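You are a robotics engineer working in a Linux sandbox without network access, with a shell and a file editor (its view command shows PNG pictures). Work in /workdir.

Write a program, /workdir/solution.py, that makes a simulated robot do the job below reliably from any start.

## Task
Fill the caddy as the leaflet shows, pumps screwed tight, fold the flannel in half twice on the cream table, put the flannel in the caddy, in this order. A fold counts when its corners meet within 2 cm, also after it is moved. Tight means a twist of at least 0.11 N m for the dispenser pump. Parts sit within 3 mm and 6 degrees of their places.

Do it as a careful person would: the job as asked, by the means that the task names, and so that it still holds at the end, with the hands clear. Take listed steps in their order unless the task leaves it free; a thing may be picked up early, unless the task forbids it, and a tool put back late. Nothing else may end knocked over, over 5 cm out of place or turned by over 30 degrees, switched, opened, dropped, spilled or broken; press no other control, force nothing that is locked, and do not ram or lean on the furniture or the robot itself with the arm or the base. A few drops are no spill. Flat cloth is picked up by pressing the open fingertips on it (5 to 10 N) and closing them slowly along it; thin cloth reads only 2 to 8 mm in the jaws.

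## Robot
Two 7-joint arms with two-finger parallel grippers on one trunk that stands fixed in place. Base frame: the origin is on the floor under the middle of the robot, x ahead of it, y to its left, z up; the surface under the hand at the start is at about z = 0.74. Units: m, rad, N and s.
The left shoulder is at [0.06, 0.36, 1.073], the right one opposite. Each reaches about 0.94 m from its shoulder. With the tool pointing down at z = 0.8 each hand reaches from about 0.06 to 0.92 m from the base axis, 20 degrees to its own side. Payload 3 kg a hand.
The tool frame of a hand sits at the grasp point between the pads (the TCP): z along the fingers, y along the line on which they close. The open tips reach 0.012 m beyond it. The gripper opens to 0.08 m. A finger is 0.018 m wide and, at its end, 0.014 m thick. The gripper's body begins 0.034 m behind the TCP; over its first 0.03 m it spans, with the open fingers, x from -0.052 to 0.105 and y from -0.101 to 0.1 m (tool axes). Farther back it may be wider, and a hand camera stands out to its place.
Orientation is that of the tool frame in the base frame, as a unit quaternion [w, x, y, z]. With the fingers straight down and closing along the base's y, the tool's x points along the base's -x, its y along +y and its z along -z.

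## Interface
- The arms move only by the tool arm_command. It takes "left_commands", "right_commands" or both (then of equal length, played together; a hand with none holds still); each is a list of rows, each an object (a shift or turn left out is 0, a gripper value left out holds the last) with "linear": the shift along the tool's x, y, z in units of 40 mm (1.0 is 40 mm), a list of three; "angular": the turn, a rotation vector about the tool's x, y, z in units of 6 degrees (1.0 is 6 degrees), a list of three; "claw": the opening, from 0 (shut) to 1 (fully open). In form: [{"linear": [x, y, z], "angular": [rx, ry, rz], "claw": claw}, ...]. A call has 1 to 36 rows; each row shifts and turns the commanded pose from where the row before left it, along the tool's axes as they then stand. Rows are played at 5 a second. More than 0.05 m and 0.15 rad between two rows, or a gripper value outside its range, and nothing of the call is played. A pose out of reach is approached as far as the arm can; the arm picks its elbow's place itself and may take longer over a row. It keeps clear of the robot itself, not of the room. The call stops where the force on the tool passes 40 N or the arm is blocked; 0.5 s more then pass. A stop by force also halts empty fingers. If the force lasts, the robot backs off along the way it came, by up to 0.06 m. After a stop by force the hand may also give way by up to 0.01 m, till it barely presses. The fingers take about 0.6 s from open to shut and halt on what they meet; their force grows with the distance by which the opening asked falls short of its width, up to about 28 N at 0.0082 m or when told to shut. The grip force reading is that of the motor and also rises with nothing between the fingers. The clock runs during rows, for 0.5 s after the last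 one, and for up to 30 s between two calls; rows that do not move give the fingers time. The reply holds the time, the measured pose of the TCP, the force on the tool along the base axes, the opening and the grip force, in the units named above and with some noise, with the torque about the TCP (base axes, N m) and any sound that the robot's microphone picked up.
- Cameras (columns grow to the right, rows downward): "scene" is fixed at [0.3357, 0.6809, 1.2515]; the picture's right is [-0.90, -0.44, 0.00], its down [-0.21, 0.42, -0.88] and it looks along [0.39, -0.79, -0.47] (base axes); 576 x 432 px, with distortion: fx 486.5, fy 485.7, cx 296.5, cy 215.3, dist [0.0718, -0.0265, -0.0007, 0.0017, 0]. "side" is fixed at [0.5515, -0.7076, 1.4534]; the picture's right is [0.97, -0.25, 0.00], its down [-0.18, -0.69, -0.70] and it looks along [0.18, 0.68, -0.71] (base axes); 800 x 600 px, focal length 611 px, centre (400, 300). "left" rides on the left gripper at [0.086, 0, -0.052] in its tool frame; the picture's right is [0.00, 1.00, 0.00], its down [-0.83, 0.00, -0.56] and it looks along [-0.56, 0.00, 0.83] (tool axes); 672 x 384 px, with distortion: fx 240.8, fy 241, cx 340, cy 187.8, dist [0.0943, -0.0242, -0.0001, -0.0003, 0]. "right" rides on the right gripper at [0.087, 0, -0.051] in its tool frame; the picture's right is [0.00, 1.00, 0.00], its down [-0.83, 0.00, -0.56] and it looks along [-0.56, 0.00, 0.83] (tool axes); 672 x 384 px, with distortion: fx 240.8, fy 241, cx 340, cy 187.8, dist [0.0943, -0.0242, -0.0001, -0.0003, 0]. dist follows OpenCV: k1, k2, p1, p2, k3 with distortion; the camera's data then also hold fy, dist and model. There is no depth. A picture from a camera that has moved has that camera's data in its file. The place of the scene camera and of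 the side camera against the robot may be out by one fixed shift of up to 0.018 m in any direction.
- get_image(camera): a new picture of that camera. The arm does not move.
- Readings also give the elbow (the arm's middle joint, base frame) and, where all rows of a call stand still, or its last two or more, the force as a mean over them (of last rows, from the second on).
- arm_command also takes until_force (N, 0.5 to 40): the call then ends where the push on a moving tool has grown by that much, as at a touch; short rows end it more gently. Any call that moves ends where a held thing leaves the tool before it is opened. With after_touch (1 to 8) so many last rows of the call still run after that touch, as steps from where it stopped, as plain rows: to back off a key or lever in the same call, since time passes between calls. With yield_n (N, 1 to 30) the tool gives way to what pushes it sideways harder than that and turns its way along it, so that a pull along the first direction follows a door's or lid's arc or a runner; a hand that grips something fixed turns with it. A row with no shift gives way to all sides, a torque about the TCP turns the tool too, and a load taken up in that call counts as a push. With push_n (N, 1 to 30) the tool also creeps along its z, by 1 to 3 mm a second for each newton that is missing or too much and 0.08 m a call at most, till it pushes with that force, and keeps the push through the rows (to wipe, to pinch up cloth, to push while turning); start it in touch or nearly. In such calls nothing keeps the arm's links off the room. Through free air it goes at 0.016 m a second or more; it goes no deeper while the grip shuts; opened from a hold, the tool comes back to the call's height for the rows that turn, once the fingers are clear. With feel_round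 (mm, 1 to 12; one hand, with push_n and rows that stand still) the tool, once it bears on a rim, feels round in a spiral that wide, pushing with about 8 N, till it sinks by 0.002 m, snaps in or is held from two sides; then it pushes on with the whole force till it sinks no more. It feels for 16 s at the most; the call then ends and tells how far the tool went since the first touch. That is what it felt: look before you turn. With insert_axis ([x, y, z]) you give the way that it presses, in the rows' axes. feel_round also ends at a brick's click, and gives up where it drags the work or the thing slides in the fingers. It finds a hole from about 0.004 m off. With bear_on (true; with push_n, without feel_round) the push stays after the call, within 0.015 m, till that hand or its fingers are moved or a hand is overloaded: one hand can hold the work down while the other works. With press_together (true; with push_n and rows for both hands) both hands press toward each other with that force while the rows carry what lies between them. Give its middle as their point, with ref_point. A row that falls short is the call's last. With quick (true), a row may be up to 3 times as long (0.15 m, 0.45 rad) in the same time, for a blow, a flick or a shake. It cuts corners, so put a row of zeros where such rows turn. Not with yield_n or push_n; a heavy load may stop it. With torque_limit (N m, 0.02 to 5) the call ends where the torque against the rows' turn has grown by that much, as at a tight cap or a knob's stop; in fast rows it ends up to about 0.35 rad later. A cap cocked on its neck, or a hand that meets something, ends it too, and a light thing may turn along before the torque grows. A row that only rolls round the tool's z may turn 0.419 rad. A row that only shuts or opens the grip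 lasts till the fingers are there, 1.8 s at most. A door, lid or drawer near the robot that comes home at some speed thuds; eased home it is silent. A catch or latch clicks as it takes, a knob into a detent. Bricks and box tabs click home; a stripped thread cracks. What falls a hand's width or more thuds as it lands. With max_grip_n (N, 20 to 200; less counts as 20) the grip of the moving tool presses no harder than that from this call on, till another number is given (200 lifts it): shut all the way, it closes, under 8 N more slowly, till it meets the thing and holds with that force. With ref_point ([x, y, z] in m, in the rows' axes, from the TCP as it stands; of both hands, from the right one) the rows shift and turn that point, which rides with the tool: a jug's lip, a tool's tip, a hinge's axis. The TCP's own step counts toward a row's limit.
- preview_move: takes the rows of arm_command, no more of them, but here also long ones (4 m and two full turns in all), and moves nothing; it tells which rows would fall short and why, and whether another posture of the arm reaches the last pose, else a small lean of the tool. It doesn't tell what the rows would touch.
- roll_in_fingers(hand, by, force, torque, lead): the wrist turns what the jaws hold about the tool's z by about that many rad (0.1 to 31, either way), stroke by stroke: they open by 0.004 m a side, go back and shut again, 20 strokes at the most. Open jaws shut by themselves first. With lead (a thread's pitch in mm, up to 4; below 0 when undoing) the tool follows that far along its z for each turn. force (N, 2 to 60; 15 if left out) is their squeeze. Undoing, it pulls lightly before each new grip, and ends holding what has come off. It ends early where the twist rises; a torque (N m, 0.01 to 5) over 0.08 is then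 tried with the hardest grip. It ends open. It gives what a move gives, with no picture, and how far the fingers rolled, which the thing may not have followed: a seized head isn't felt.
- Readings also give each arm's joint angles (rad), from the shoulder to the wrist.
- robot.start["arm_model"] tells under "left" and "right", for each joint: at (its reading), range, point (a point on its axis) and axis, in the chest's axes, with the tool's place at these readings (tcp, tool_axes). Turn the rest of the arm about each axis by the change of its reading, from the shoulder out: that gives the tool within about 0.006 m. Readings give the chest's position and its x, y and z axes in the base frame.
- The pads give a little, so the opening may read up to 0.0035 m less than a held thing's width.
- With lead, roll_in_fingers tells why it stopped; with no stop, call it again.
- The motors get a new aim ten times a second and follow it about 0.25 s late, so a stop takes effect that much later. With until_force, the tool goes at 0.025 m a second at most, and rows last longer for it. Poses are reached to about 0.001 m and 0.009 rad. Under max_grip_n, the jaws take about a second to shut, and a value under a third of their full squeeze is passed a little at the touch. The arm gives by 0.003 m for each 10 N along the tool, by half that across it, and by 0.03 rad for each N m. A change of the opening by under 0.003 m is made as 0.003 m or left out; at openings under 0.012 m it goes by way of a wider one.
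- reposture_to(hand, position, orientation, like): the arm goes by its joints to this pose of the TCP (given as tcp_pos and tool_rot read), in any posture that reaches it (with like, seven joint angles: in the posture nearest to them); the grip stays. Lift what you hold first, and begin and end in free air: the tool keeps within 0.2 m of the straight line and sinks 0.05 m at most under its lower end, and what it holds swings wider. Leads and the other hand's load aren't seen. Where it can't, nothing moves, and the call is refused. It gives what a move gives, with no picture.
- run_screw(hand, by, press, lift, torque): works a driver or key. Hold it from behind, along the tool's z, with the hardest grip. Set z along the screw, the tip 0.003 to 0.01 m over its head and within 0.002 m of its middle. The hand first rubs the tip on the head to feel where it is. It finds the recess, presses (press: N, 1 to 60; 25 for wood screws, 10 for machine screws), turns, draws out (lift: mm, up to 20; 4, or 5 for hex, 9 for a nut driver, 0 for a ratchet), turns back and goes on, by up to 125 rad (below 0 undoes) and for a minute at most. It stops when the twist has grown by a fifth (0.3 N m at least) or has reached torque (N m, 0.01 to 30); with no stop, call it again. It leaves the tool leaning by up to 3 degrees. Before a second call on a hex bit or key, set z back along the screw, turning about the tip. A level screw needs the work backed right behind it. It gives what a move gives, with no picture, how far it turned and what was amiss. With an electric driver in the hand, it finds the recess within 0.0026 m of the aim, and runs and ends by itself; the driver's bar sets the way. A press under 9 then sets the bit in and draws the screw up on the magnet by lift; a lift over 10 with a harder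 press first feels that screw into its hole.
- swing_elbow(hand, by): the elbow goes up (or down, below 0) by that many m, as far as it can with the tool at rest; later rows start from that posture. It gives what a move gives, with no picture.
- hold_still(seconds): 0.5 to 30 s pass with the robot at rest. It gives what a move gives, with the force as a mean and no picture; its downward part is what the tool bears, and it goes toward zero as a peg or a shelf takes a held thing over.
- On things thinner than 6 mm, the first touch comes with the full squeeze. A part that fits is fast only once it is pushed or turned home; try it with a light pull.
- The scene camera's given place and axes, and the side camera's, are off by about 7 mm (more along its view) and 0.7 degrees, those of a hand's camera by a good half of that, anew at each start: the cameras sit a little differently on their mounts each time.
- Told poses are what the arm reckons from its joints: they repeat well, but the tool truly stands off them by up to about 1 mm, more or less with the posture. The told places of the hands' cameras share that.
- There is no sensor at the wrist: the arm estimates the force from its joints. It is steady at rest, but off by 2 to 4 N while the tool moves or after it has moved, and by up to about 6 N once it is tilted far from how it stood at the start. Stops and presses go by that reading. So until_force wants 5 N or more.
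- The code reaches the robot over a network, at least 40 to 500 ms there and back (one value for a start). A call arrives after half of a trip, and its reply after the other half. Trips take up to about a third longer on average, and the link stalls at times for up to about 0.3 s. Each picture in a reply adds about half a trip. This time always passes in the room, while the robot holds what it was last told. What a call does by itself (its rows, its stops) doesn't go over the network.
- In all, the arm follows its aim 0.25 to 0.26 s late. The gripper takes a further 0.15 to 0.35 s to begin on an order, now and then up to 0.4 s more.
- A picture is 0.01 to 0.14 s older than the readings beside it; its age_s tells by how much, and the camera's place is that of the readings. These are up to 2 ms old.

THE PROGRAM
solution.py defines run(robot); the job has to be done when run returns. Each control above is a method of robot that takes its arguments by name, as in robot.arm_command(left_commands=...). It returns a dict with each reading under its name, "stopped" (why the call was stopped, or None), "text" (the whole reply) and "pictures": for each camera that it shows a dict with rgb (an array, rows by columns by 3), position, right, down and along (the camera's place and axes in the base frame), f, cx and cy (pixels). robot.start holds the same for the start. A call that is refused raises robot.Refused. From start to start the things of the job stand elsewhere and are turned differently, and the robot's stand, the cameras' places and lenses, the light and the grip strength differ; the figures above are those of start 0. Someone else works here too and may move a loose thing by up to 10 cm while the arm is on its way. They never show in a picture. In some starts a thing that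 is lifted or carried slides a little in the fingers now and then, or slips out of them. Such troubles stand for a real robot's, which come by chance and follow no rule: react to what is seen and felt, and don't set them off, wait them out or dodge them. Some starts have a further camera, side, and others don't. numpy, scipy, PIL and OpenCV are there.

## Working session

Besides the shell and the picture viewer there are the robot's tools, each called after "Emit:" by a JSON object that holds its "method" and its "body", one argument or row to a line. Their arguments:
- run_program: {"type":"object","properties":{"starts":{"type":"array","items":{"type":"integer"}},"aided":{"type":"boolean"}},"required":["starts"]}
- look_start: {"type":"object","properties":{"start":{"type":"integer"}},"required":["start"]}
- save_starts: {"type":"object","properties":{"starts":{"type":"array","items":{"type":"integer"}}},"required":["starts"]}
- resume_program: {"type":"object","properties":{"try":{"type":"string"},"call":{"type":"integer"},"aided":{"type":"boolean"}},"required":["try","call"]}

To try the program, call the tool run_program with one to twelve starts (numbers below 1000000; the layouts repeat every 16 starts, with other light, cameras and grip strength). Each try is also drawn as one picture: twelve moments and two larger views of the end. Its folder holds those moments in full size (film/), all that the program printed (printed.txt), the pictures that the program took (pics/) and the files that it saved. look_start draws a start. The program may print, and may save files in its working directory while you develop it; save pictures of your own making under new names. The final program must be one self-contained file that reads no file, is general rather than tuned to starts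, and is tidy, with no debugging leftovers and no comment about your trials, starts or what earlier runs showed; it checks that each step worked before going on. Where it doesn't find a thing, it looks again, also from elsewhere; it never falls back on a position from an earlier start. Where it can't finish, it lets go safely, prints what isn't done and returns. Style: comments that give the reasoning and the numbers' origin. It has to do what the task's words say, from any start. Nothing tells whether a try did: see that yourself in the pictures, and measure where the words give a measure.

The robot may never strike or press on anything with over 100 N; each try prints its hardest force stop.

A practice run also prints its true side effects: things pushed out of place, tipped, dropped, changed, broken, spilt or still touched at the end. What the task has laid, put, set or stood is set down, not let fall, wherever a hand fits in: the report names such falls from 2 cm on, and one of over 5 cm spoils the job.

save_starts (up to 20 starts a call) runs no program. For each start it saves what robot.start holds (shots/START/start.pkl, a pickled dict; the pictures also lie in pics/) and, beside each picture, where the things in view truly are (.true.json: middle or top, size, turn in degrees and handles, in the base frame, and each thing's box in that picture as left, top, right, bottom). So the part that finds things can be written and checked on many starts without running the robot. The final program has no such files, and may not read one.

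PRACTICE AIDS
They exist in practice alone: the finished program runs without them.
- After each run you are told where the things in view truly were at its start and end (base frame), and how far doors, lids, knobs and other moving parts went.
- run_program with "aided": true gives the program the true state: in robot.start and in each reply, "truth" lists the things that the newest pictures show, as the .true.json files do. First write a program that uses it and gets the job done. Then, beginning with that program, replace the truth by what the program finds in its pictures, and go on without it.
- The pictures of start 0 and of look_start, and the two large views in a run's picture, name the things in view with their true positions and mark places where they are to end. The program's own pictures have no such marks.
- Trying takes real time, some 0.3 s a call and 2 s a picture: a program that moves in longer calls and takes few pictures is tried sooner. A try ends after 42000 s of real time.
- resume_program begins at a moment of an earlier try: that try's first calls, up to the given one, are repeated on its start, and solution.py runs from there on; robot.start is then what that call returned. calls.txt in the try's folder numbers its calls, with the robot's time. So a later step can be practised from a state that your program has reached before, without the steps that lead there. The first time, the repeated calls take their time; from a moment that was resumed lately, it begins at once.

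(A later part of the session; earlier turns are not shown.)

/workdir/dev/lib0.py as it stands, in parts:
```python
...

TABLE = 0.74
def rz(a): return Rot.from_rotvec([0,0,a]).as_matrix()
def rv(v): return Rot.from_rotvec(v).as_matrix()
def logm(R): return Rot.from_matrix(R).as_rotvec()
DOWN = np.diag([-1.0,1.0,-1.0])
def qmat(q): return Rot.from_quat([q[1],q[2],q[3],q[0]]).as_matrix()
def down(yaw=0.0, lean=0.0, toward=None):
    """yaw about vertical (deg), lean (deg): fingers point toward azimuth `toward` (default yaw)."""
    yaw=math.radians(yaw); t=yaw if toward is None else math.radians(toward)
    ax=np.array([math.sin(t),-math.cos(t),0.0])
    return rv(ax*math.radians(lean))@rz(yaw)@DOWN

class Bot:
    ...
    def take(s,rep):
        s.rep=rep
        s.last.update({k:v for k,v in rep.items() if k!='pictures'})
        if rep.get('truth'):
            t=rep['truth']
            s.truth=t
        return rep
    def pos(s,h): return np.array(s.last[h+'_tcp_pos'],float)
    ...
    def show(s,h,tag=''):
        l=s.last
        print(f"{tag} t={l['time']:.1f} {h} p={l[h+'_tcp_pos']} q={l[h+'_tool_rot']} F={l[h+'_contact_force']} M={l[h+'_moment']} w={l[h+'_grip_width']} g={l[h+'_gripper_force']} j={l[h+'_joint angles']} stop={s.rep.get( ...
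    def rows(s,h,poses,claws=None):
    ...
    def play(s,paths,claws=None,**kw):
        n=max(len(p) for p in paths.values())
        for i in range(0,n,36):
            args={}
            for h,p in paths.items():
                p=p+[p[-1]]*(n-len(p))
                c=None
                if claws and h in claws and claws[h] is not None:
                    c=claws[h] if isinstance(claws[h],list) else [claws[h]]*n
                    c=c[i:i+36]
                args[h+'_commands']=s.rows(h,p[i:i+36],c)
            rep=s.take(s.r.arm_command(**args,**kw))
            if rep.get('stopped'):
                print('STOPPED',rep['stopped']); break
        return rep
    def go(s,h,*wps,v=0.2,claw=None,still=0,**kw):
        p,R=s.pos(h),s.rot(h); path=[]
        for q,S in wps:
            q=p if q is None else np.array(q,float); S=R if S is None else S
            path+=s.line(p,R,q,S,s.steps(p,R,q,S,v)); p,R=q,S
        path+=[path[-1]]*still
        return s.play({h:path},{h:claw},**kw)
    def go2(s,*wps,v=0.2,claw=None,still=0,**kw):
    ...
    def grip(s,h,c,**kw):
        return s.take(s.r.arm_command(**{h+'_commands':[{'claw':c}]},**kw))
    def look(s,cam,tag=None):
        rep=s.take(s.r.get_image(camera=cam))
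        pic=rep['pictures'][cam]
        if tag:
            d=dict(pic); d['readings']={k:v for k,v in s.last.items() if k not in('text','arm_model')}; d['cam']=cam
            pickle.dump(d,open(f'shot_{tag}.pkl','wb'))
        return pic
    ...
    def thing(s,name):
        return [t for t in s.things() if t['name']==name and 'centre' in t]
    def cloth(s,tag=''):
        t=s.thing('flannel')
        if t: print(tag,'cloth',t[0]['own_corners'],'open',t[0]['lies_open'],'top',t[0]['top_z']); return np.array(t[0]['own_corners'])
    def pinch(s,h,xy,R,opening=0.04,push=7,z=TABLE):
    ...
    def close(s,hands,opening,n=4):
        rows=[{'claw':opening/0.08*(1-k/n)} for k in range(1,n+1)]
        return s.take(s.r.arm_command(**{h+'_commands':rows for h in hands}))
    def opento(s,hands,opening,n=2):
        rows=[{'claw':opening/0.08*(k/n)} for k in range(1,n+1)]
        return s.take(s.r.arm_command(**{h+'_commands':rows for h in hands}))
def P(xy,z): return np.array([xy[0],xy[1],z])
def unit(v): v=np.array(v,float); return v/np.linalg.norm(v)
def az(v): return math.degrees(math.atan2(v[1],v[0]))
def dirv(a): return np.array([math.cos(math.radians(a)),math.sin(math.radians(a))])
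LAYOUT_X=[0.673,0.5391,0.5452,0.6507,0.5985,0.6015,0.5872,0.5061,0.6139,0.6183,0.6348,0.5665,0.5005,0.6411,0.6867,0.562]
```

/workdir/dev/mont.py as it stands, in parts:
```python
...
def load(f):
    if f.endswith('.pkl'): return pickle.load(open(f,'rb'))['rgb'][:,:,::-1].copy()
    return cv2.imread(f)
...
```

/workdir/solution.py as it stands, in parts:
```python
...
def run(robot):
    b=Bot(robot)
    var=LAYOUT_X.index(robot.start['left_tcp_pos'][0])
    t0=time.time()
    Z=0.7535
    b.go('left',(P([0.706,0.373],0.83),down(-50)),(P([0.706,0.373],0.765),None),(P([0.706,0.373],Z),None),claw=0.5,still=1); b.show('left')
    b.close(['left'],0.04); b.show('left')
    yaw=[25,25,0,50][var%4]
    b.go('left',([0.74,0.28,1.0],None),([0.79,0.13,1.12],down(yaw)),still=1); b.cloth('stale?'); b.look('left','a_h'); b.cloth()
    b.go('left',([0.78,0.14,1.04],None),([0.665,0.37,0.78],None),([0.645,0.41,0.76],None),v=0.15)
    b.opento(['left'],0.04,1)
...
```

View /workdir/v/a.png

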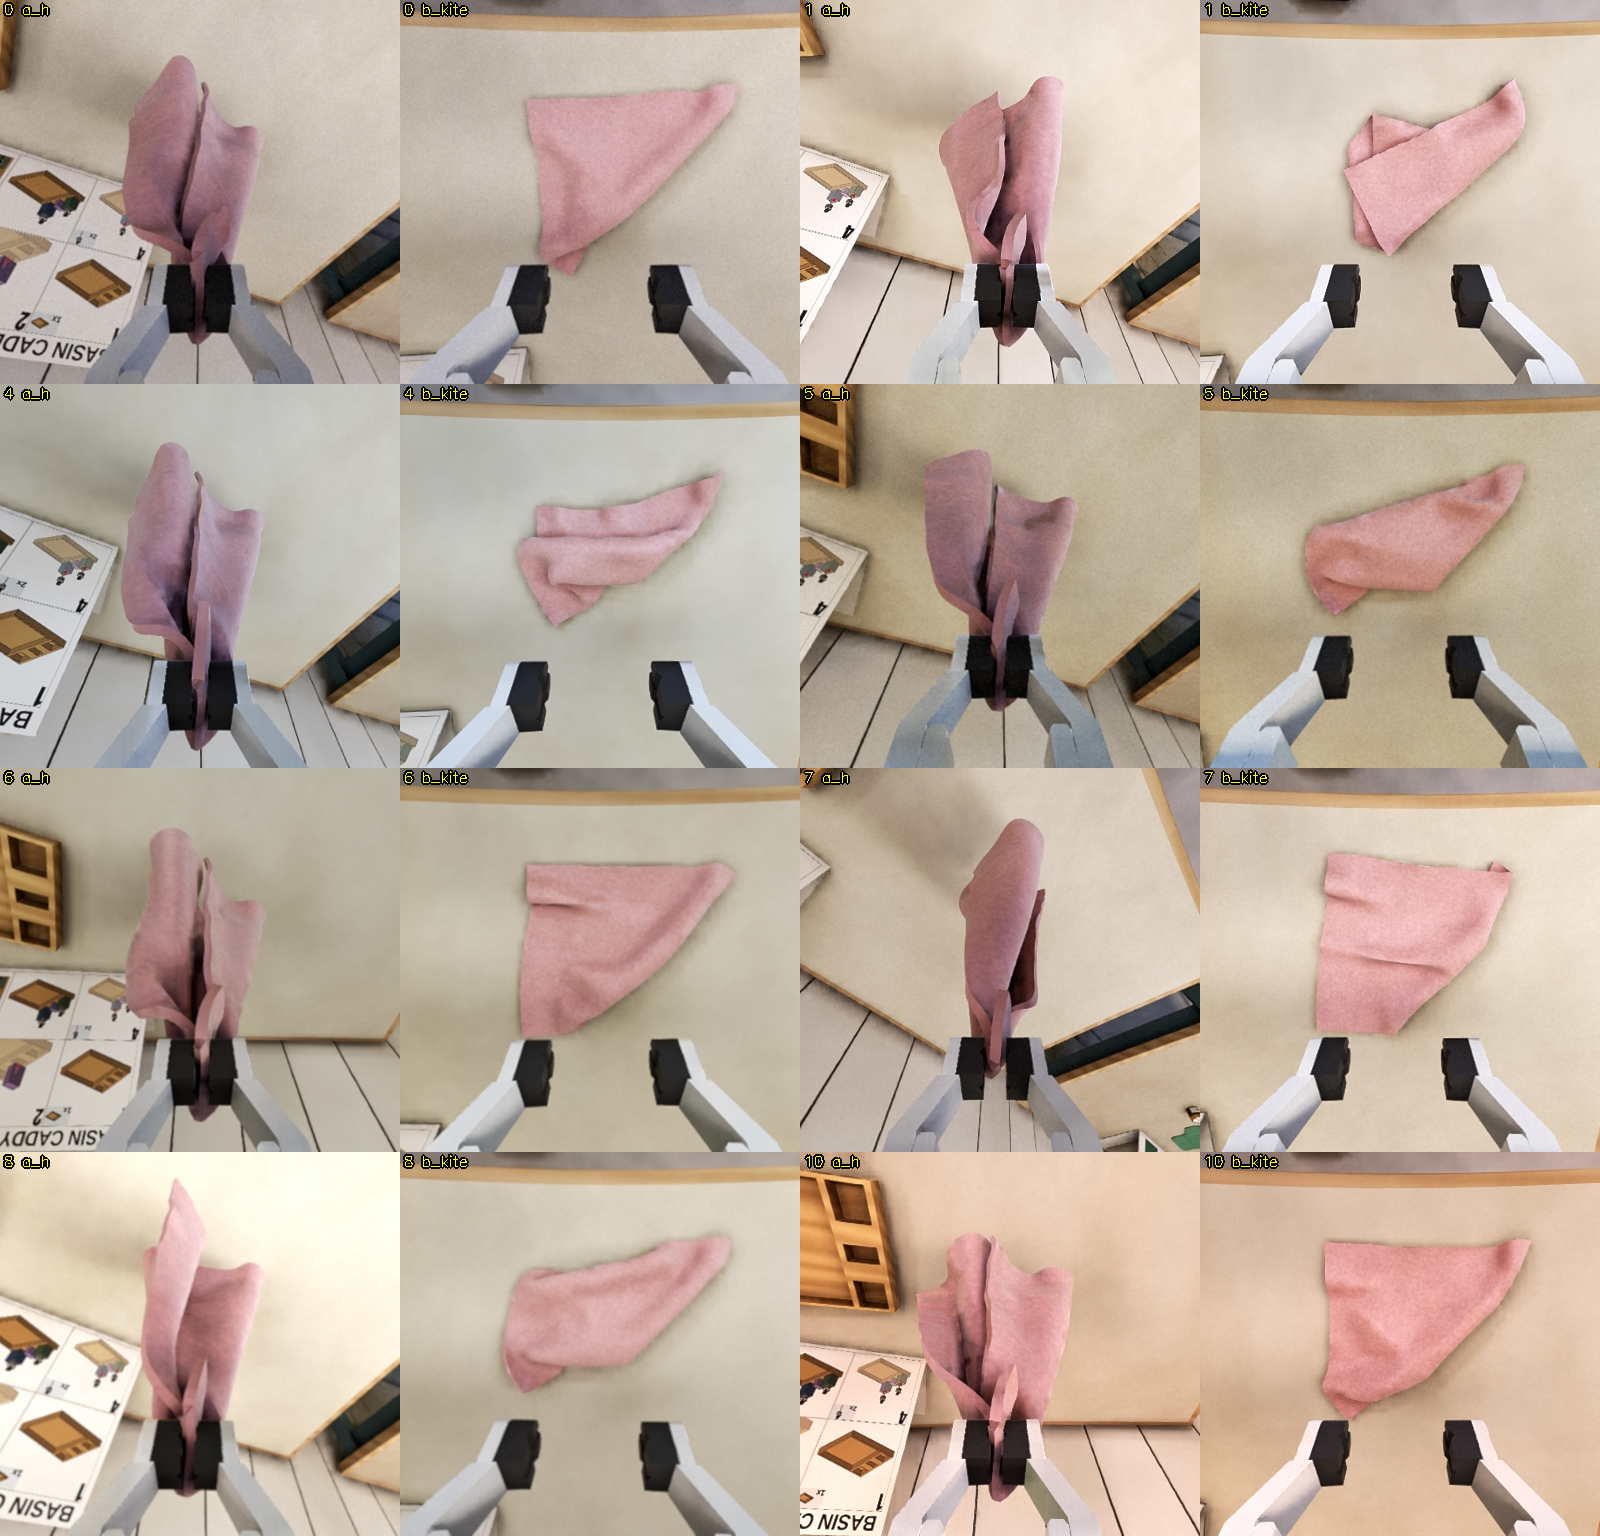

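```bash
cd /workdir; cat > dev/cam.py <<'EOF'
import numpy as np,cv2,pickle
def proj(pic,X):
    X=np.asarray(X,float); R=np.array([pic['right'],pic['down'],pic['along']]); c=(X-pic['position'])@R.T
    x=c[...,0]/c[...,2]; y=c[...,1]/c[...,2]
    k1,k2,p1,p2,k3=pic.get('dist',np.zeros(5)); r2=x*x+y*y; g=1+k1*r2+k2*r2*r2
    xd=x*g+2*p1*x*y+p2*(r2+2*x*x); yd=y*g+p1*(r2+2*y*y)+2*p2*x*y
    return np.stack([pic['f']*xd+pic['cx'],pic.get('fy',pic['f'])*yd+pic['cy']],-1)
def ortho(pic,c,yaw,z,hx,hy,res):
    a=np.radians(yaw); xs=np.arange(-hx,hx,res); ys=np.arange(hy,-hy,-res); U,V=np.meshgrid(xs,ys)
    X=np.stack([c[0]+U*np.cos(a)-V*np.sin(a),c[1]+U*np.sin(a)+V*np.cos(a),0*U+z],-1)
    uv=proj(pic,X).astype(np.float32)
    return cv2.remap(pic['rgb'][:,:,::-1].copy(),uv[...,0],uv[...,1],cv2.INTER_CUBIC)
def grid(im,hx,hy,res,step=0.01):
    for k in range(-40,41):
        x=int(round((k*step+hx)/res)); y=int(round((hy-k*step)/res))
        for j in range(-40,41):
            yy=int(round((hy-j*step)/res))
            cv2.circle(im,(x,yy),1,(0,0,255) if k%5==0 and j%5==0 else (255,255,0),-1)
    return im
EOF
python3 - <<'EOF'
import sys; sys.path.insert(0,'dev')
from cam import *
L=lambda n:pickle.load(open(f'runs/002_start0/shot_{n}.pkl','rb'))
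a=grid(ortho(L('v2'),(0.823,-0.261),-95,0.77,0.145,0.11,0.00025),0.145,0.11,0.00025)
b=grid(ortho(L('v5'),(0.648,-0.39),-90,0.858,0.1,0.055,0.00025),0.1,0.055,0.00025)
c=grid(ortho(L('v5'),(0.648,-0.39),-90,0.838,0.1,0.055,0.00025),0.1,0.055,0.00025)
cv2.imwrite('v/a.png',np.hstack([a,np.vstack([b,c])[:a.shape[0]]]))
EOF
```

```text
(no output)
```

View /workdir/v/a.png

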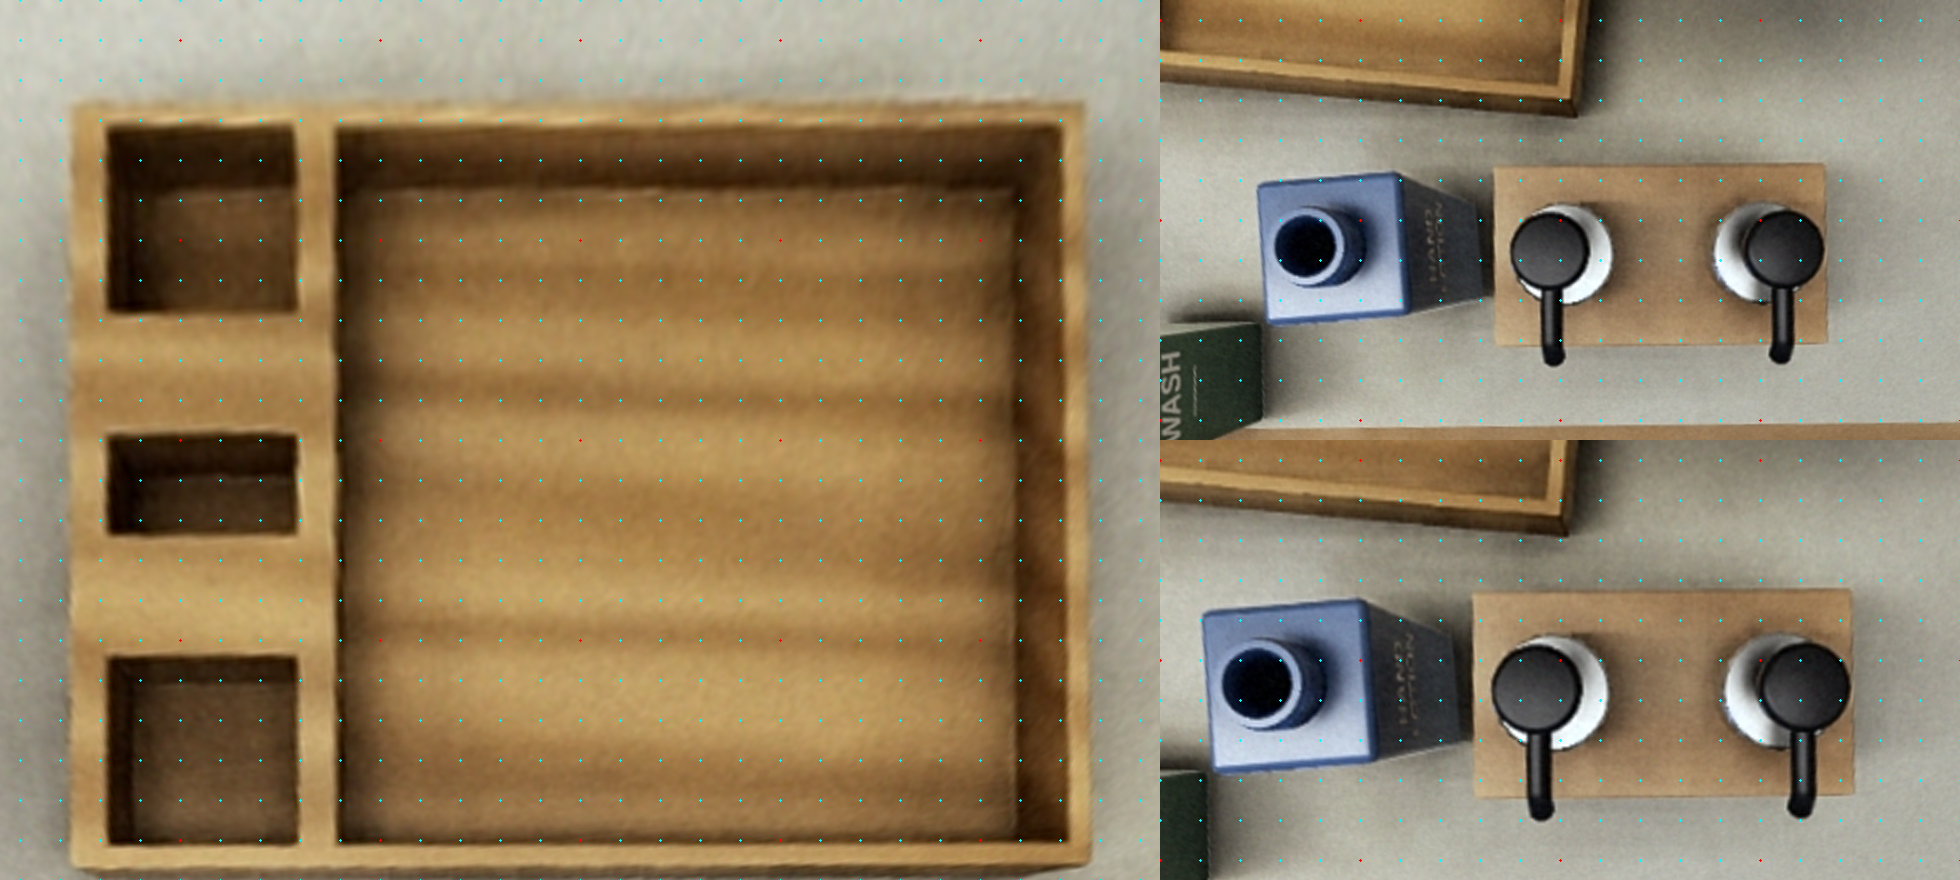

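```bash
cd /workdir/dev && python3 - <<'EOF'
s=open('lib0.py').read()
s=s.replace('TABLE = 0.74\n','''TABLE = 0.74
_log=open('log.txt','w')
def log(*a): print(*a,file=_log,flush=True)
SH={'left':np.array([0.06,0.36,1.073]),'right':np.array([0.06,-0.36,1.073])}
def span(h,p,R):
    z=R[:,2]; q=np.array(p)-0.207*z-SH[h]; al=q@z
    return math.hypot(al,np.linalg.norm(q-al*z)-0.088)
''')
s=s.replace('        print(f"{tag} t=','        log(f"{tag} t=').replace("print('STOPPED',rep['stopped']); break","log('STOPPED',rep['stopped'][:90]); break\n            if any(np.linalg.norm(s.pos(h)-p[min(i+36,len(p))-1][0])>0.008 for h,p in paths.items()): log('SHORT',rep['text'][:300]); break")
s=s.replace("if t: print(tag,'cloth'","if t: log(tag,'cloth'")
s=s.replace("    def look(s,cam","    def extra(s): return [l for l in s.rep['text'].split('\\n') if not l.startswith(('left_','right_','chest','time'))]\n    def look(s,cam")
open('lib0.py','w').write(s)
EOF
cat > e5.py <<'EOF'
Z=0.7535
def cloth_exp(b,var):
    g,yaw=np.array([0.706,0.373]),-50
    for it in range(3):
        b.go('left',(P(g,0.83),down(yaw)),(P(g,0.765),None),(P(g,Z),None),claw=0.5,still=1)
        b.close(['left'],0.04,3); b.show('left')
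        b.go('left',([0.72,0.24,1.0],None),([0.76,0.08,1.12],down(0)),still=1); b.cloth('hang')
        b.go('left',([0.75,0.09,1.04],None),([0.635,0.29,0.78],None),([0.615,0.325,0.76],None),v=0.15)
        b.opento(['left'],0.04,1)
        b.go2([(b.pos('left')+[0,0,0.1],None),([0.5,-0.1,1.0],down(45))],[([0.72,0.22,1.0],down(0,-20)),([0.52,0.0,0.95],down(80))])
        b.look('left',f'b_kite{it}'); c=b.cloth('kite')
        D=c[3,:2]; k=min((0,2),key=lambda i:(c[i,:2]-D)@dirv(25)); C=c[k,:2]
        log('edge',np.linalg.norm(C-D),az(D-C))
        if np.linalg.norm(C-D)>0.225 and az(D-C)<103 and np.linalg.norm(c[0]-c[2])>0.04: break
        m=np.array(b.thing('flannel')[0]['centre'][:2]); d=unit(m-D); g=D+0.022*d; yaw=az(d)
    v=unit(D-C); u=np.array([v[1],-v[0]]); a=az(u)
    op=[0.03,0.04][var%2]; ins=op/2-0.002; side=0.018
    pl=D+u*ins-v*0.025; pr=C+u*ins+v*side
    RL,RR=down(a-90),down(a+90)
    b.go2([(P(pl,0.83),RL),(P(pr,0.83),RR)],[(P(pl,0.765),RL),(P(pr,0.765),RR)],[(P(pl,Z),RL),(P(pr,Z),RR)],claw=op/0.08,still=1); b.show('left'); b.show('right')
    b.close(['left','right'],op,3); b.show('left'); b.show('right')
    b.look('left','c_l'); b.look('right','c_r')
    half=(0.25-2*side)/2+0.0; yc=0.19
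    def both(x,z,lean=0): return [([x,yc+half,z],down(-90,lean,0)),([x,yc-half,z],down(90,lean,0))]
    b.go2([(P(pl,0.9),None),(P(pr,0.9),None)],both(0.60,1.01),v=0.15,still=2)
    b.look('left','d_l'); b.look('scene','d_s'); b.cloth('hang'); b.show('left'); b.show('right')
    b.go2(both(0.61,0.985),both(0.75,0.85,18),v=0.12,still=1)
    b.look('left','e_l'); b.look('right','e_r'); c=b.cloth('half')
    kb=[i for i in range(4) if i not in (3,k)]
    Ln,Rn=sorted([c[i,:2] for i in kb],key=lambda p:-p[1])
    v=unit(Ln-Rn); u=np.array([v[1],-v[0]]); a=az(u); mid=(Ln+Rn)/2
    def at(d,z,lean=0): return [(P(mid+u*d+v*half,z),down(a-90,lean,0)),(P(mid+u*d-v*half,z),down(a+90,lean,0))]
    b.go2(at(0.09,0.84,10),at(0.035,0.795),at(ins,0.762),v=0.1,still=1)
    b.look('left','f_l'); b.cloth('placed'); b.show('left'); b.show('right')
    b.opento(['left','right'],op+0.004,2)
    b.go2([(b.pos('left')+[0,0,0.08],None),(b.pos('right')+[0,0,0.08],None)],[([0.68,0.2,0.95],down(-45,-20)),([0.5,-0.1,1.0],down(45))])
    b.look('left','g_l'); c=b.cloth('fold1')
    print('gaps',it,[np.round(min((c[i]-c[j] for j in kb),key=np.linalg.norm)*1000) for i in (3,k)])

def st(b,*names):
    for n in names: log('   ',n,[(t['centre'],t['yaw'],t['tilt'],t['foot_top_z']) for t in b.thing(n)])
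def pump_exp(b,var):
    h='right'
    b.look('side')
    cad=b.thing('caddy')[0]; bot=b.thing('hand wash bottle')[0]; hol=b.thing('pump holder')[0]
    pumps=b.thing('dispenser pump')
    pk=np.array(cad['centre'][:2])+(rz(math.radians(cad['yaw']))@[-0.097,-0.0675,0])[:2]
    g=bot['centre'][:2]; R=down(bot['yaw']+90)
    b.go(h,(P(g,0.93),R)); b.go(h,(P(g,0.812),R),v=0.1); b.show(h)
    b.grip(h,0); b.show(h,'gripped'); b.look(h,'p0')
    R=down(cad['yaw']+90)
    b.go(h,(P(g,0.86),None),(P(pk,0.86),R),(P(pk,0.848),R),v=0.12); b.go(h,(P(pk,0.848),R)); b.show(h); b.look(h,'p1'); st(b,'hand wash bottle','caddy')
    b.go(h,(P(pk,0.812),R),v=0.025,until_force=6); b.show(h,'in'); st(b,'hand wash bottle','caddy')
    b.grip(h,0.8); b.go(h,(P(pk,0.93),R)); st(b,'hand wash bottle','caddy'); b.look(h,'p2')
    neck=np.array(b.thing('hand wash bottle')[0]['centre'][:2])
    pu=max(pumps,key=lambda t:t['centre'][1]); a=pu['yaw']+90
    g=np.array(pu['centre'][:2])+0.007*dirv(a); R=down(a)
    b.go(h,(P(g,0.93),R),claw=0.6); b.go(h,(P(g,0.829),R),v=0.08); b.grip(h,0); b.show(h,'pump'); b.look(h,'p3')
    b.go(h,(P(g,0.93),R),v=0.08); b.show(h); b.look(h,'p4'); b.look('side','p4s'); st(b,'dispenser pump')
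    R=down(cad['yaw']+90+180)
    b.go(h,(P(g,0.935),down(90)),(P(neck,0.935),R),(P(neck,0.925),R)); b.go(h,(P(neck,0.925),R)); b.show(h); b.look(h,'p5'); st(b,'dispenser pump')
    b.go(h,(P(neck,0.865),R),v=0.04); b.show(h)
    b.go(h,(P(neck,0.835),R),v=0.015,until_force=6); b.show(h,'seat'); log(b.extra()); b.look(h,'p6'); st(b,'dispenser pump','hand wash bottle')
    if var==1:
        for stroke in range(3):
            for k in range(6):
                b.take(b.r.arm_command(right_commands=[{'angular':[0,0,2.5]}]*3,push_n=5,torque_limit=0.25)); b.show(h,'turn'); log(b.extra()); st(b,'dispenser pump','hand wash bottle','caddy')
                if b.rep['stopped']: break
            if b.rep['stopped']: break
            b.grip(h,1); b.take(b.r.arm_command(right_commands=[{'angular':[0,0,-3.75]}]*8)); 
            b.take(b.r.arm_command(right_commands=[{'angular':[0,0,-3.75]}]*4)); b.grip(h,0); b.show(h,'regrip')
    else:
        for k in range(4):
            b.take(b.r.roll_in_fingers(hand=h,by=6.0,force=15,torque=0.2,lead=3)); b.show(h,'roll'); log(b.extra()); st(b,'dispenser pump','hand wash bottle','caddy')
            if b.rep['stopped']: break
    b.grip(h,1); b.go(h,(b.pos(h)+[0,0,0.08],None)); b.look(h,'p7'); st(b,'dispenser pump','hand wash bottle','caddy')

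def drag_exp(b,var):
    h='right'; b.look('side')
    cad=b.thing('caddy')[0]; c=np.array(cad['centre'][:2]); ps=cad['yaw']
    loc=np.array([-0.02,-0.095,0]); g=c+(rz(math.radians(ps))@loc)[:2]; R=down(ps+180)
    b.go(h,(P(g,0.93),R),claw=0.4); b.go(h,(P(g,0.764),R),v=0.1); b.grip(h,0); b.show(h,'wall'); st(b,'caddy')
    for d,da in (((0,-0.07),0),((0.03,0),0),((0,0),20),((0,0),15)):
        c=c+d; ps+=da; g=c+(rz(math.radians(ps))@loc)[:2]
        b.go(h,(P(g,0.764),down(ps+180)),v=0.04); b.show(h,'drag'); log('want',c,ps); st(b,'caddy')
    b.grip(h,0.4); b.go(h,(P(g,0.93),None)); st(b,'caddy')
    b.go(h,([0.62,0.05,0.93],down(0)),([0.62,0.05,0.76],None),claw=0.5); b.show(h)
    for k in range(5):
        b.take(b.r.arm_command(right_commands=[{'linear':[0,0,0.05]},{},{},{}])); b.show(h,'step')
    for k in range(2):
        b.take(b.r.arm_command(right_commands=[{},{},{}])); b.show(h,'zero')
    b.go(h,([0.62,0.05,0.93],None))

def run(robot):
    b=Bot(robot); var=LAYOUT_X.index(robot.start['left_tcp_pos'][0]); t0=time.time()
    if var in (1,9): pump_exp(b,var)
    elif var==10: drag_exp(b,var)
    else: cloth_exp(b,var)
    print(round(time.time()-t0),b.last['time'])
EOF
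cat lib0.py e5.py > ../solution.py
```

```text
(no output)
```

Emit:
{"method": "run_program", "body": {
  "starts": [0,1,4,9,10,11,13,14],
  "aided": true
}}

```text
start 0: the program ran to its end; ended at 53 s after 22 calls; force stops 0; side effects: none; picture: runs/006_start0/film.png
truly, at the start (base frame, m): caddy middle [0.823, -0.261, 0.755], turned -95.0 degrees; hand wash bottle middle [0.597, -0.214, 0.789], turned -89.0 degrees; hand lotion bottle middle [0.65, -0.313, 0.789], turned -86.0 degrees; soap bar middle [0.634, -0.119, 0.771], turned -3.0 degrees; dispenser pump middle [0.641, -0.386, 0.805], turned -90.0 degrees; dispenser pump middle [0.641, -0.446, 0.805], turned -90.0 degrees; flannel middle [0.765, 0.273, 0.761], its own corners [[0.864, 0.297, 0.744], [0.808, 0.173, 0.743], [0.818, 0.22, 0.769], [0.692, 0.39, 0.743]], 31% lying open; cream table top [0.915, -0.02, 0.74], turned -90.0 degrees; caddy top [0.82, -0.292, 0.746], turned -95.0 degrees; pump holder middle [0.648, -0.416, 0.777], turned -90.0 degrees
truly, at the end (base frame, m): caddy middle [0.823, -0.261, 0.755], turned -95.0 degrees; hand wash bottle middle [0.597, -0.214, 0.789], turned -89.0 degrees; hand lotion bottle middle [0.65, -0.313, 0.789], turned -86.0 degrees; soap bar middle [0.634, -0.119, 0.771], turned -3.0 degrees; dispenser pump middle [0.641, -0.386, 0.805], turned -90.0 degrees; dispenser pump middle [0.641, -0.446, 0.805], turned -90.0 degrees; flannel middle [0.646, 0.21, 0.75], its own corners [[0.543, 0.289, 0.74], [0.672, 0.084, 0.743], [0.654, 0.067, 0.765], [0.561, 0.306, 0.755]], 43% lying open; cream table top [0.915, -0.02, 0.74], turned -90.0 degrees; caddy top [0.82, -0.292, 0.746], turned -95.0 degrees; pump holder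 middle [0.648, -0.416, 0.777], turned -90.0 degrees
gaps 0 [array([18., 17., 15.]), array([-18., -17.,  22.])]
478 53.2

start 1: the program ran to its end; ended at 97 s after 54 calls; force stops 0; side effects: none; picture: runs/006_start1/film.png
truly, at the start (base frame, m): caddy middle [0.837, -0.288, 0.755], turned -62.0 degrees; hand wash bottle middle [0.614, -0.2, 0.789], turned -79.0 degrees; hand lotion bottle middle [0.643, -0.324, 0.789], turned -70.0 degrees; soap bar middle [0.639, -0.087, 0.771], turned 14.0 degrees; dispenser pump middle [0.629, -0.403, 0.805], turned -101.0 degrees; dispenser pump middle [0.618, -0.462, 0.805], turned -101.0 degrees; flannel middle [0.765, 0.273, 0.761], its own corners [[0.864, 0.297, 0.744], [0.808, 0.173, 0.743], [0.818, 0.22, 0.769], [0.692, 0.39, 0.743]], 31% lying open; cream table top [0.915, -0.02, 0.74], turned -90.0 degrees; caddy top [0.851, -0.316, 0.746], turned -62.0 degrees; pump holder middle [0.631, -0.434, 0.777], turned -101.0 degrees
truly, at the end (base frame, m): caddy middle [0.837, -0.293, 0.755], turned -64.0 degrees; hand wash bottle middle [0.733, -0.237, 0.795], turned -62.0 degrees; hand lotion bottle middle [0.643, -0.324, 0.789], turned -70.0 degrees; soap bar middle [0.639, -0.087, 0.771], turned 14.0 degrees; dispenser pump middle [0.74, -0.235, 0.825], turned 111.0 degrees; dispenser pump middle [0.618, -0.462, 0.805], turned -101.0 degrees; flannel middle [0.765, 0.273, 0.761], its own corners [[0.864, 0.297, 0.744], [0.808, 0.173, 0.743], [0.818, 0.22, 0.769], [0.692, 0.39, 0.743]], 31% lying open; cream table top [0.915, -0.02, 0.74], turned -90.0 degrees; caddy top [0.85, -0.32, 0.746], turned -64.0 degrees; pump holder middle [0.631, -0.434, 0.777], turned -101.0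 degrees; leaflet middle [1.135, -0.212, 0.873], turned -89.0 degrees
404 96.2

start 4: the program ran to its end; ended at 101 s after 36 calls; force stops 0; side effects: none; picture: runs/006_start4/film.png
truly, at the start (base frame, m): caddy middle [0.851, -0.329, 0.755], turned -92.0 degrees; hand wash bottle middle [0.633, -0.181, 0.789], turned -79.0 degrees; hand lotion bottle middle [0.636, -0.295, 0.789], turned -102.0 degrees; soap bar middle [0.705, -0.157, 0.771], turned 8.0 degrees; dispenser pump middle [0.639, -0.427, 0.805], turned -108.0 degrees; dispenser pump middle [0.62, -0.484, 0.805], turned -108.0 degrees; flannel middle [0.765, 0.273, 0.761], its own corners [[0.864, 0.296, 0.744], [0.808, 0.173, 0.743], [0.818, 0.22, 0.769], [0.692, 0.39, 0.743]], 31% lying open; cream table top [0.915, -0.02, 0.74], turned -90.0 degrees; caddy top [0.85, -0.36, 0.746], turned -92.0 degrees; pump holder middle [0.636, -0.457, 0.777], turned -108.0 degrees
truly, at the end (base frame, m): caddy middle [0.851, -0.329, 0.755], turned -92.0 degrees; hand wash bottle middle [0.633, -0.181, 0.789], turned -79.0 degrees; hand lotion bottle middle [0.636, -0.295, 0.789], turned -102.0 degrees; soap bar middle [0.705, -0.157, 0.771], turned 8.0 degrees; dispenser pump middle [0.639, -0.427, 0.805], turned -108.0 degrees; dispenser pump middle [0.62, -0.484, 0.805], turned -108.0 degrees; flannel middle [0.703, 0.029, 0.748], its own corners [[0.73, 0.188, 0.743], [0.57, -0.034, 0.743], [0.614, -0.024, 0.748], [0.793, 0.139, 0.752]], 54% lying open; cream table top [0.915, -0.02, 0.74], turned -90.0 degrees; caddy top [0.85, -0.36, 0.746], turned -92.0 degrees; pump holder middle [0.636, -0.457, 0.777], turned -108.0 degrees
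gaps 2 [array([179., 163.,   4.]), array([116., 212.,  -5.])]
893 100.5

start 9: the program ran to its end; ended at 140 s after 32 calls; force stops 0; side effects: none; picture: runs/006_start9/film.png
truly, at the start (base frame, m): caddy middle [0.839, -0.325, 0.755], turned -75.0 degrees; hand wash bottle middle [0.636, -0.204, 0.789], turned -79.0 degrees; hand lotion bottle middle [0.614, -0.285, 0.789], turned -64.0 degrees; soap bar middle [0.719, -0.009, 0.771], turned -9.0 degrees; dispenser pump middle [0.627, -0.363, 0.805], turned -90.0 degrees; dispenser pump middle [0.627, -0.423, 0.805], turned -90.0 degrees; flannel middle [0.765, 0.273, 0.761], its own corners [[0.864, 0.296, 0.744], [0.808, 0.173, 0.743], [0.818, 0.22, 0.769], [0.692, 0.39, 0.743]], 31% lying open; cream table top [0.915, -0.02, 0.74], turned -90.0 degrees; caddy top [0.847, -0.355, 0.746], turned -75.0 degrees; pump holder middle [0.634, -0.393, 0.777], turned -90.0 degrees
truly, at the end (base frame, m): caddy middle [0.839, -0.326, 0.755], turned -76.0 degrees; hand wash bottle middle [0.749, -0.25, 0.795], turned -75.0 degrees; hand lotion bottle middle [0.614, -0.285, 0.789], turned -64.0 degrees; soap bar middle [0.719, -0.009, 0.771], turned -9.0 degrees; dispenser pump middle [0.756, -0.248, 0.822], turned 106.0 degrees; dispenser pump middle [0.627, -0.423, 0.805], turned -90.0 degrees; flannel middle [0.765, 0.273, 0.761], its own corners [[0.864, 0.296, 0.744], [0.808, 0.173, 0.743], [0.818, 0.22, 0.769], [0.692, 0.39, 0.743]], 31% lying open; cream table top [0.915, -0.02, 0.74], turned -90.0 degrees; caddy top [0.847, -0.356, 0.746], turned -76.0 degrees; pump holder middle [0.634, -0.393, 0.777], turned -90.0 degrees; leaflet middle [1.132, -0.045, 0.873],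 turned -86.0 degrees
604 138.8

start 10: the program ran to its end; ended at 36 s after 19 calls; force stops 0; side effects: none; picture: runs/006_start10/film.png
truly, at the start (base frame, m): caddy middle [0.791, -0.174, 0.755], turned -97.0 degrees; hand wash bottle middle [0.631, -0.204, 0.789], turned -83.0 degrees; hand lotion bottle middle [0.622, -0.326, 0.789], turned -71.0 degrees; soap bar middle [0.634, -0.068, 0.771], turned -27.0 degrees; dispenser pump middle [0.625, -0.404, 0.805], turned -103.0 degrees; dispenser pump middle [0.611, -0.463, 0.805], turned -103.0 degrees; flannel middle [0.765, 0.273, 0.761], its own corners [[0.864, 0.296, 0.744], [0.808, 0.173, 0.743], [0.818, 0.22, 0.769], [0.692, 0.39, 0.743]], 31% lying open; cream table top [0.915, -0.02, 0.74], turned -90.0 degrees; caddy top [0.788, -0.205, 0.746], turned -97.0 degrees; pump holder middle [0.625, -0.435, 0.777], turned -103.0 degrees
truly, at the end (base frame, m): caddy middle [0.82, -0.243, 0.755], turned -62.0 degrees; hand wash bottle middle [0.63, -0.278, 0.763], turned -91.0 degrees; hand lotion bottle middle [0.631, -0.357, 0.789], turned -98.0 degrees; soap bar middle [0.634, -0.068, 0.771], turned -27.0 degrees; dispenser pump middle [0.624, -0.406, 0.805], turned -102.0 degrees; dispenser pump middle [0.611, -0.464, 0.805], turned -102.0 degrees; flannel middle [0.765, 0.273, 0.761], its own corners [[0.864, 0.296, 0.744], [0.808, 0.173, 0.743], [0.818, 0.22, 0.769], [0.692, 0.39, 0.743]], 31% lying open; cream table top [0.915, -0.02, 0.74], turned -90.0 degrees; caddy top [0.835, -0.271, 0.746], turned -62.0 degrees
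134 35.6

start 11: the program ran to its end; ended at 84 s after 36 calls; force stops 0; side effects: none; picture: runs/006_start11/film.png
truly, at the start (base frame, m): caddy middle [0.851, -0.273, 0.755], turned -112.0 degrees; hand wash bottle middle [0.655, -0.184, 0.789], turned -67.0 degrees; hand lotion bottle middle [0.64, -0.303, 0.789], turned -53.0 degrees; soap bar middle [0.637, -0.066, 0.771], turned -25.0 degrees; dispenser pump middle [0.647, -0.439, 0.805], turned -91.0 degrees; dispenser pump middle [0.646, -0.499, 0.805], turned -91.0 degrees; flannel middle [0.765, 0.273, 0.761], its own corners [[0.864, 0.296, 0.744], [0.808, 0.173, 0.743], [0.818, 0.22, 0.769], [0.692, 0.39, 0.743]], 31% lying open; cream table top [0.915, -0.02, 0.74], turned -90.0 degrees; caddy top [0.84, -0.302, 0.746], turned -112.0 degrees; pump holder middle [0.654, -0.469, 0.777], turned -91.0 degrees
truly, at the end (base frame, m): caddy middle [0.851, -0.273, 0.755], turned -112.0 degrees; hand wash bottle middle [0.655, -0.184, 0.789], turned -67.0 degrees; hand lotion bottle middle [0.64, -0.303, 0.789], turned -53.0 degrees; soap bar middle [0.637, -0.066, 0.771], turned -25.0 degrees; dispenser pump middle [0.647, -0.439, 0.805], turned -91.0 degrees; dispenser pump middle [0.646, -0.499, 0.805], turned -91.0 degrees; flannel middle [0.668, 0.198, 0.748], its own corners [[0.6, 0.326, 0.743], [0.629, 0.055, 0.743], [0.613, 0.066, 0.743], [0.6, 0.326, 0.754]], 49% lying open; cream table top [0.915, -0.02, 0.74], turned -90.0 degrees; caddy top [0.84, -0.302, 0.746], turned -112.0 degrees
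gaps 2 [array([ 0.,  0., 11.]), array([-16.,  11.,   0.])]
799 84.2

start 13: the program ran to its end; ended at 79 s after 36 calls; force stops 0; side effects: none; picture: runs/006_start13/film.png
truly, at the start (base frame, m): caddy middle [0.829, -0.294, 0.755], turned -82.0 degrees; hand wash bottle middle [0.643, -0.195, 0.789], turned -90.0 degrees; hand lotion bottle middle [0.628, -0.305, 0.789], turned -67.0 degrees; soap bar middle [0.726, -0.001, 0.771], turned 16.0 degrees; dispenser pump middle [0.636, -0.395, 0.805], turned -72.0 degrees; dispenser pump middle [0.655, -0.452, 0.805], turned -72.0 degrees; flannel middle [0.765, 0.273, 0.761], its own corners [[0.864, 0.297, 0.744], [0.808, 0.173, 0.743], [0.818, 0.22, 0.769], [0.692, 0.39, 0.743]], 31% lying open; cream table top [0.915, -0.02, 0.74], turned -90.0 degrees; caddy top [0.834, -0.325, 0.746], turned -82.0 degrees; pump holder middle [0.652, -0.421, 0.777], turned -72.0 degrees
truly, at the end (base frame, m): caddy middle [0.829, -0.294, 0.755], turned -82.0 degrees; hand wash bottle middle [0.643, -0.195, 0.789], turned -90.0 degrees; hand lotion bottle middle [0.628, -0.305, 0.789], turned -67.0 degrees; soap bar middle [0.726, -0.001, 0.771], turned 16.0 degrees; dispenser pump middle [0.636, -0.395, 0.805], turned -72.0 degrees; dispenser pump middle [0.655, -0.452, 0.805], turned -72.0 degrees; flannel middle [0.714, 0.185, 0.751], its own corners [[0.756, 0.142, 0.748], [0.788, 0.134, 0.743], [0.712, 0.102, 0.754], [0.616, 0.35, 0.762]], 44% lying open; cream table top [0.915, -0.02, 0.74], turned -90.0 degrees; caddy top [0.834, -0.325, 0.746], turned -82.0 degrees; pump holder middle [0.652, -0.421, 0.777], turned -72.0 degrees
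gaps 2 [array([-140.,  208.,   14.]), array([-44., -40.,   6.])]
580 79.3

start 14: the program ran to its end; ended at 80 s after 36 calls; force stops 0; side effects: none; picture: runs/006_start14/film.png
truly, at the start (base frame, m): caddy middle [0.838, -0.345, 0.755], turned -111.0 degrees; hand wash bottle middle [0.703, -0.111, 0.789], turned -72.0 degrees; hand lotion bottle middle [0.608, -0.301, 0.789], turned -120.0 degrees; soap bar middle [0.622, -0.224, 0.771], turned 29.0 degrees; dispenser pump middle [0.603, -0.381, 0.805], turned -93.0 degrees; dispenser pump middle [0.599, -0.441, 0.805], turned -93.0 degrees; flannel middle [0.765, 0.273, 0.761], its own corners [[0.864, 0.296, 0.744], [0.808, 0.173, 0.743], [0.818, 0.22, 0.769], [0.692, 0.39, 0.743]], 31% lying open; cream table top [0.915, -0.02, 0.74], turned -90.0 degrees; caddy top [0.828, -0.374, 0.746], turned -111.0 degrees; pump holder middle [0.608, -0.411, 0.777], turned -93.0 degrees
truly, at the end (base frame, m): caddy middle [0.838, -0.345, 0.755], turned -111.0 degrees; hand wash bottle middle [0.703, -0.111, 0.789], turned -72.0 degrees; hand lotion bottle middle [0.608, -0.301, 0.789], turned -120.0 degrees; soap bar middle [0.622, -0.224, 0.771], turned 29.0 degrees; dispenser pump middle [0.603, -0.381, 0.805], turned -93.0 degrees; dispenser pump middle [0.599, -0.441, 0.805], turned -93.0 degrees; flannel middle [0.682, 0.206, 0.754], its own corners [[0.691, 0.146, 0.746], [0.782, 0.137, 0.782], [0.649, 0.168, 0.743], [0.579, 0.354, 0.743]], 40% lying open; cream table top [0.915, -0.02, 0.74], turned -90.0 degrees; caddy top [0.828, -0.374, 0.746], turned -111.0 degrees; pump holder middle [0.608, -0.411, 0.777], turned -93.0 degrees
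gaps 2 [array([-112.,  208.,   -3.]), array([-42.,  22.,  -3.])]
557 80.0
```

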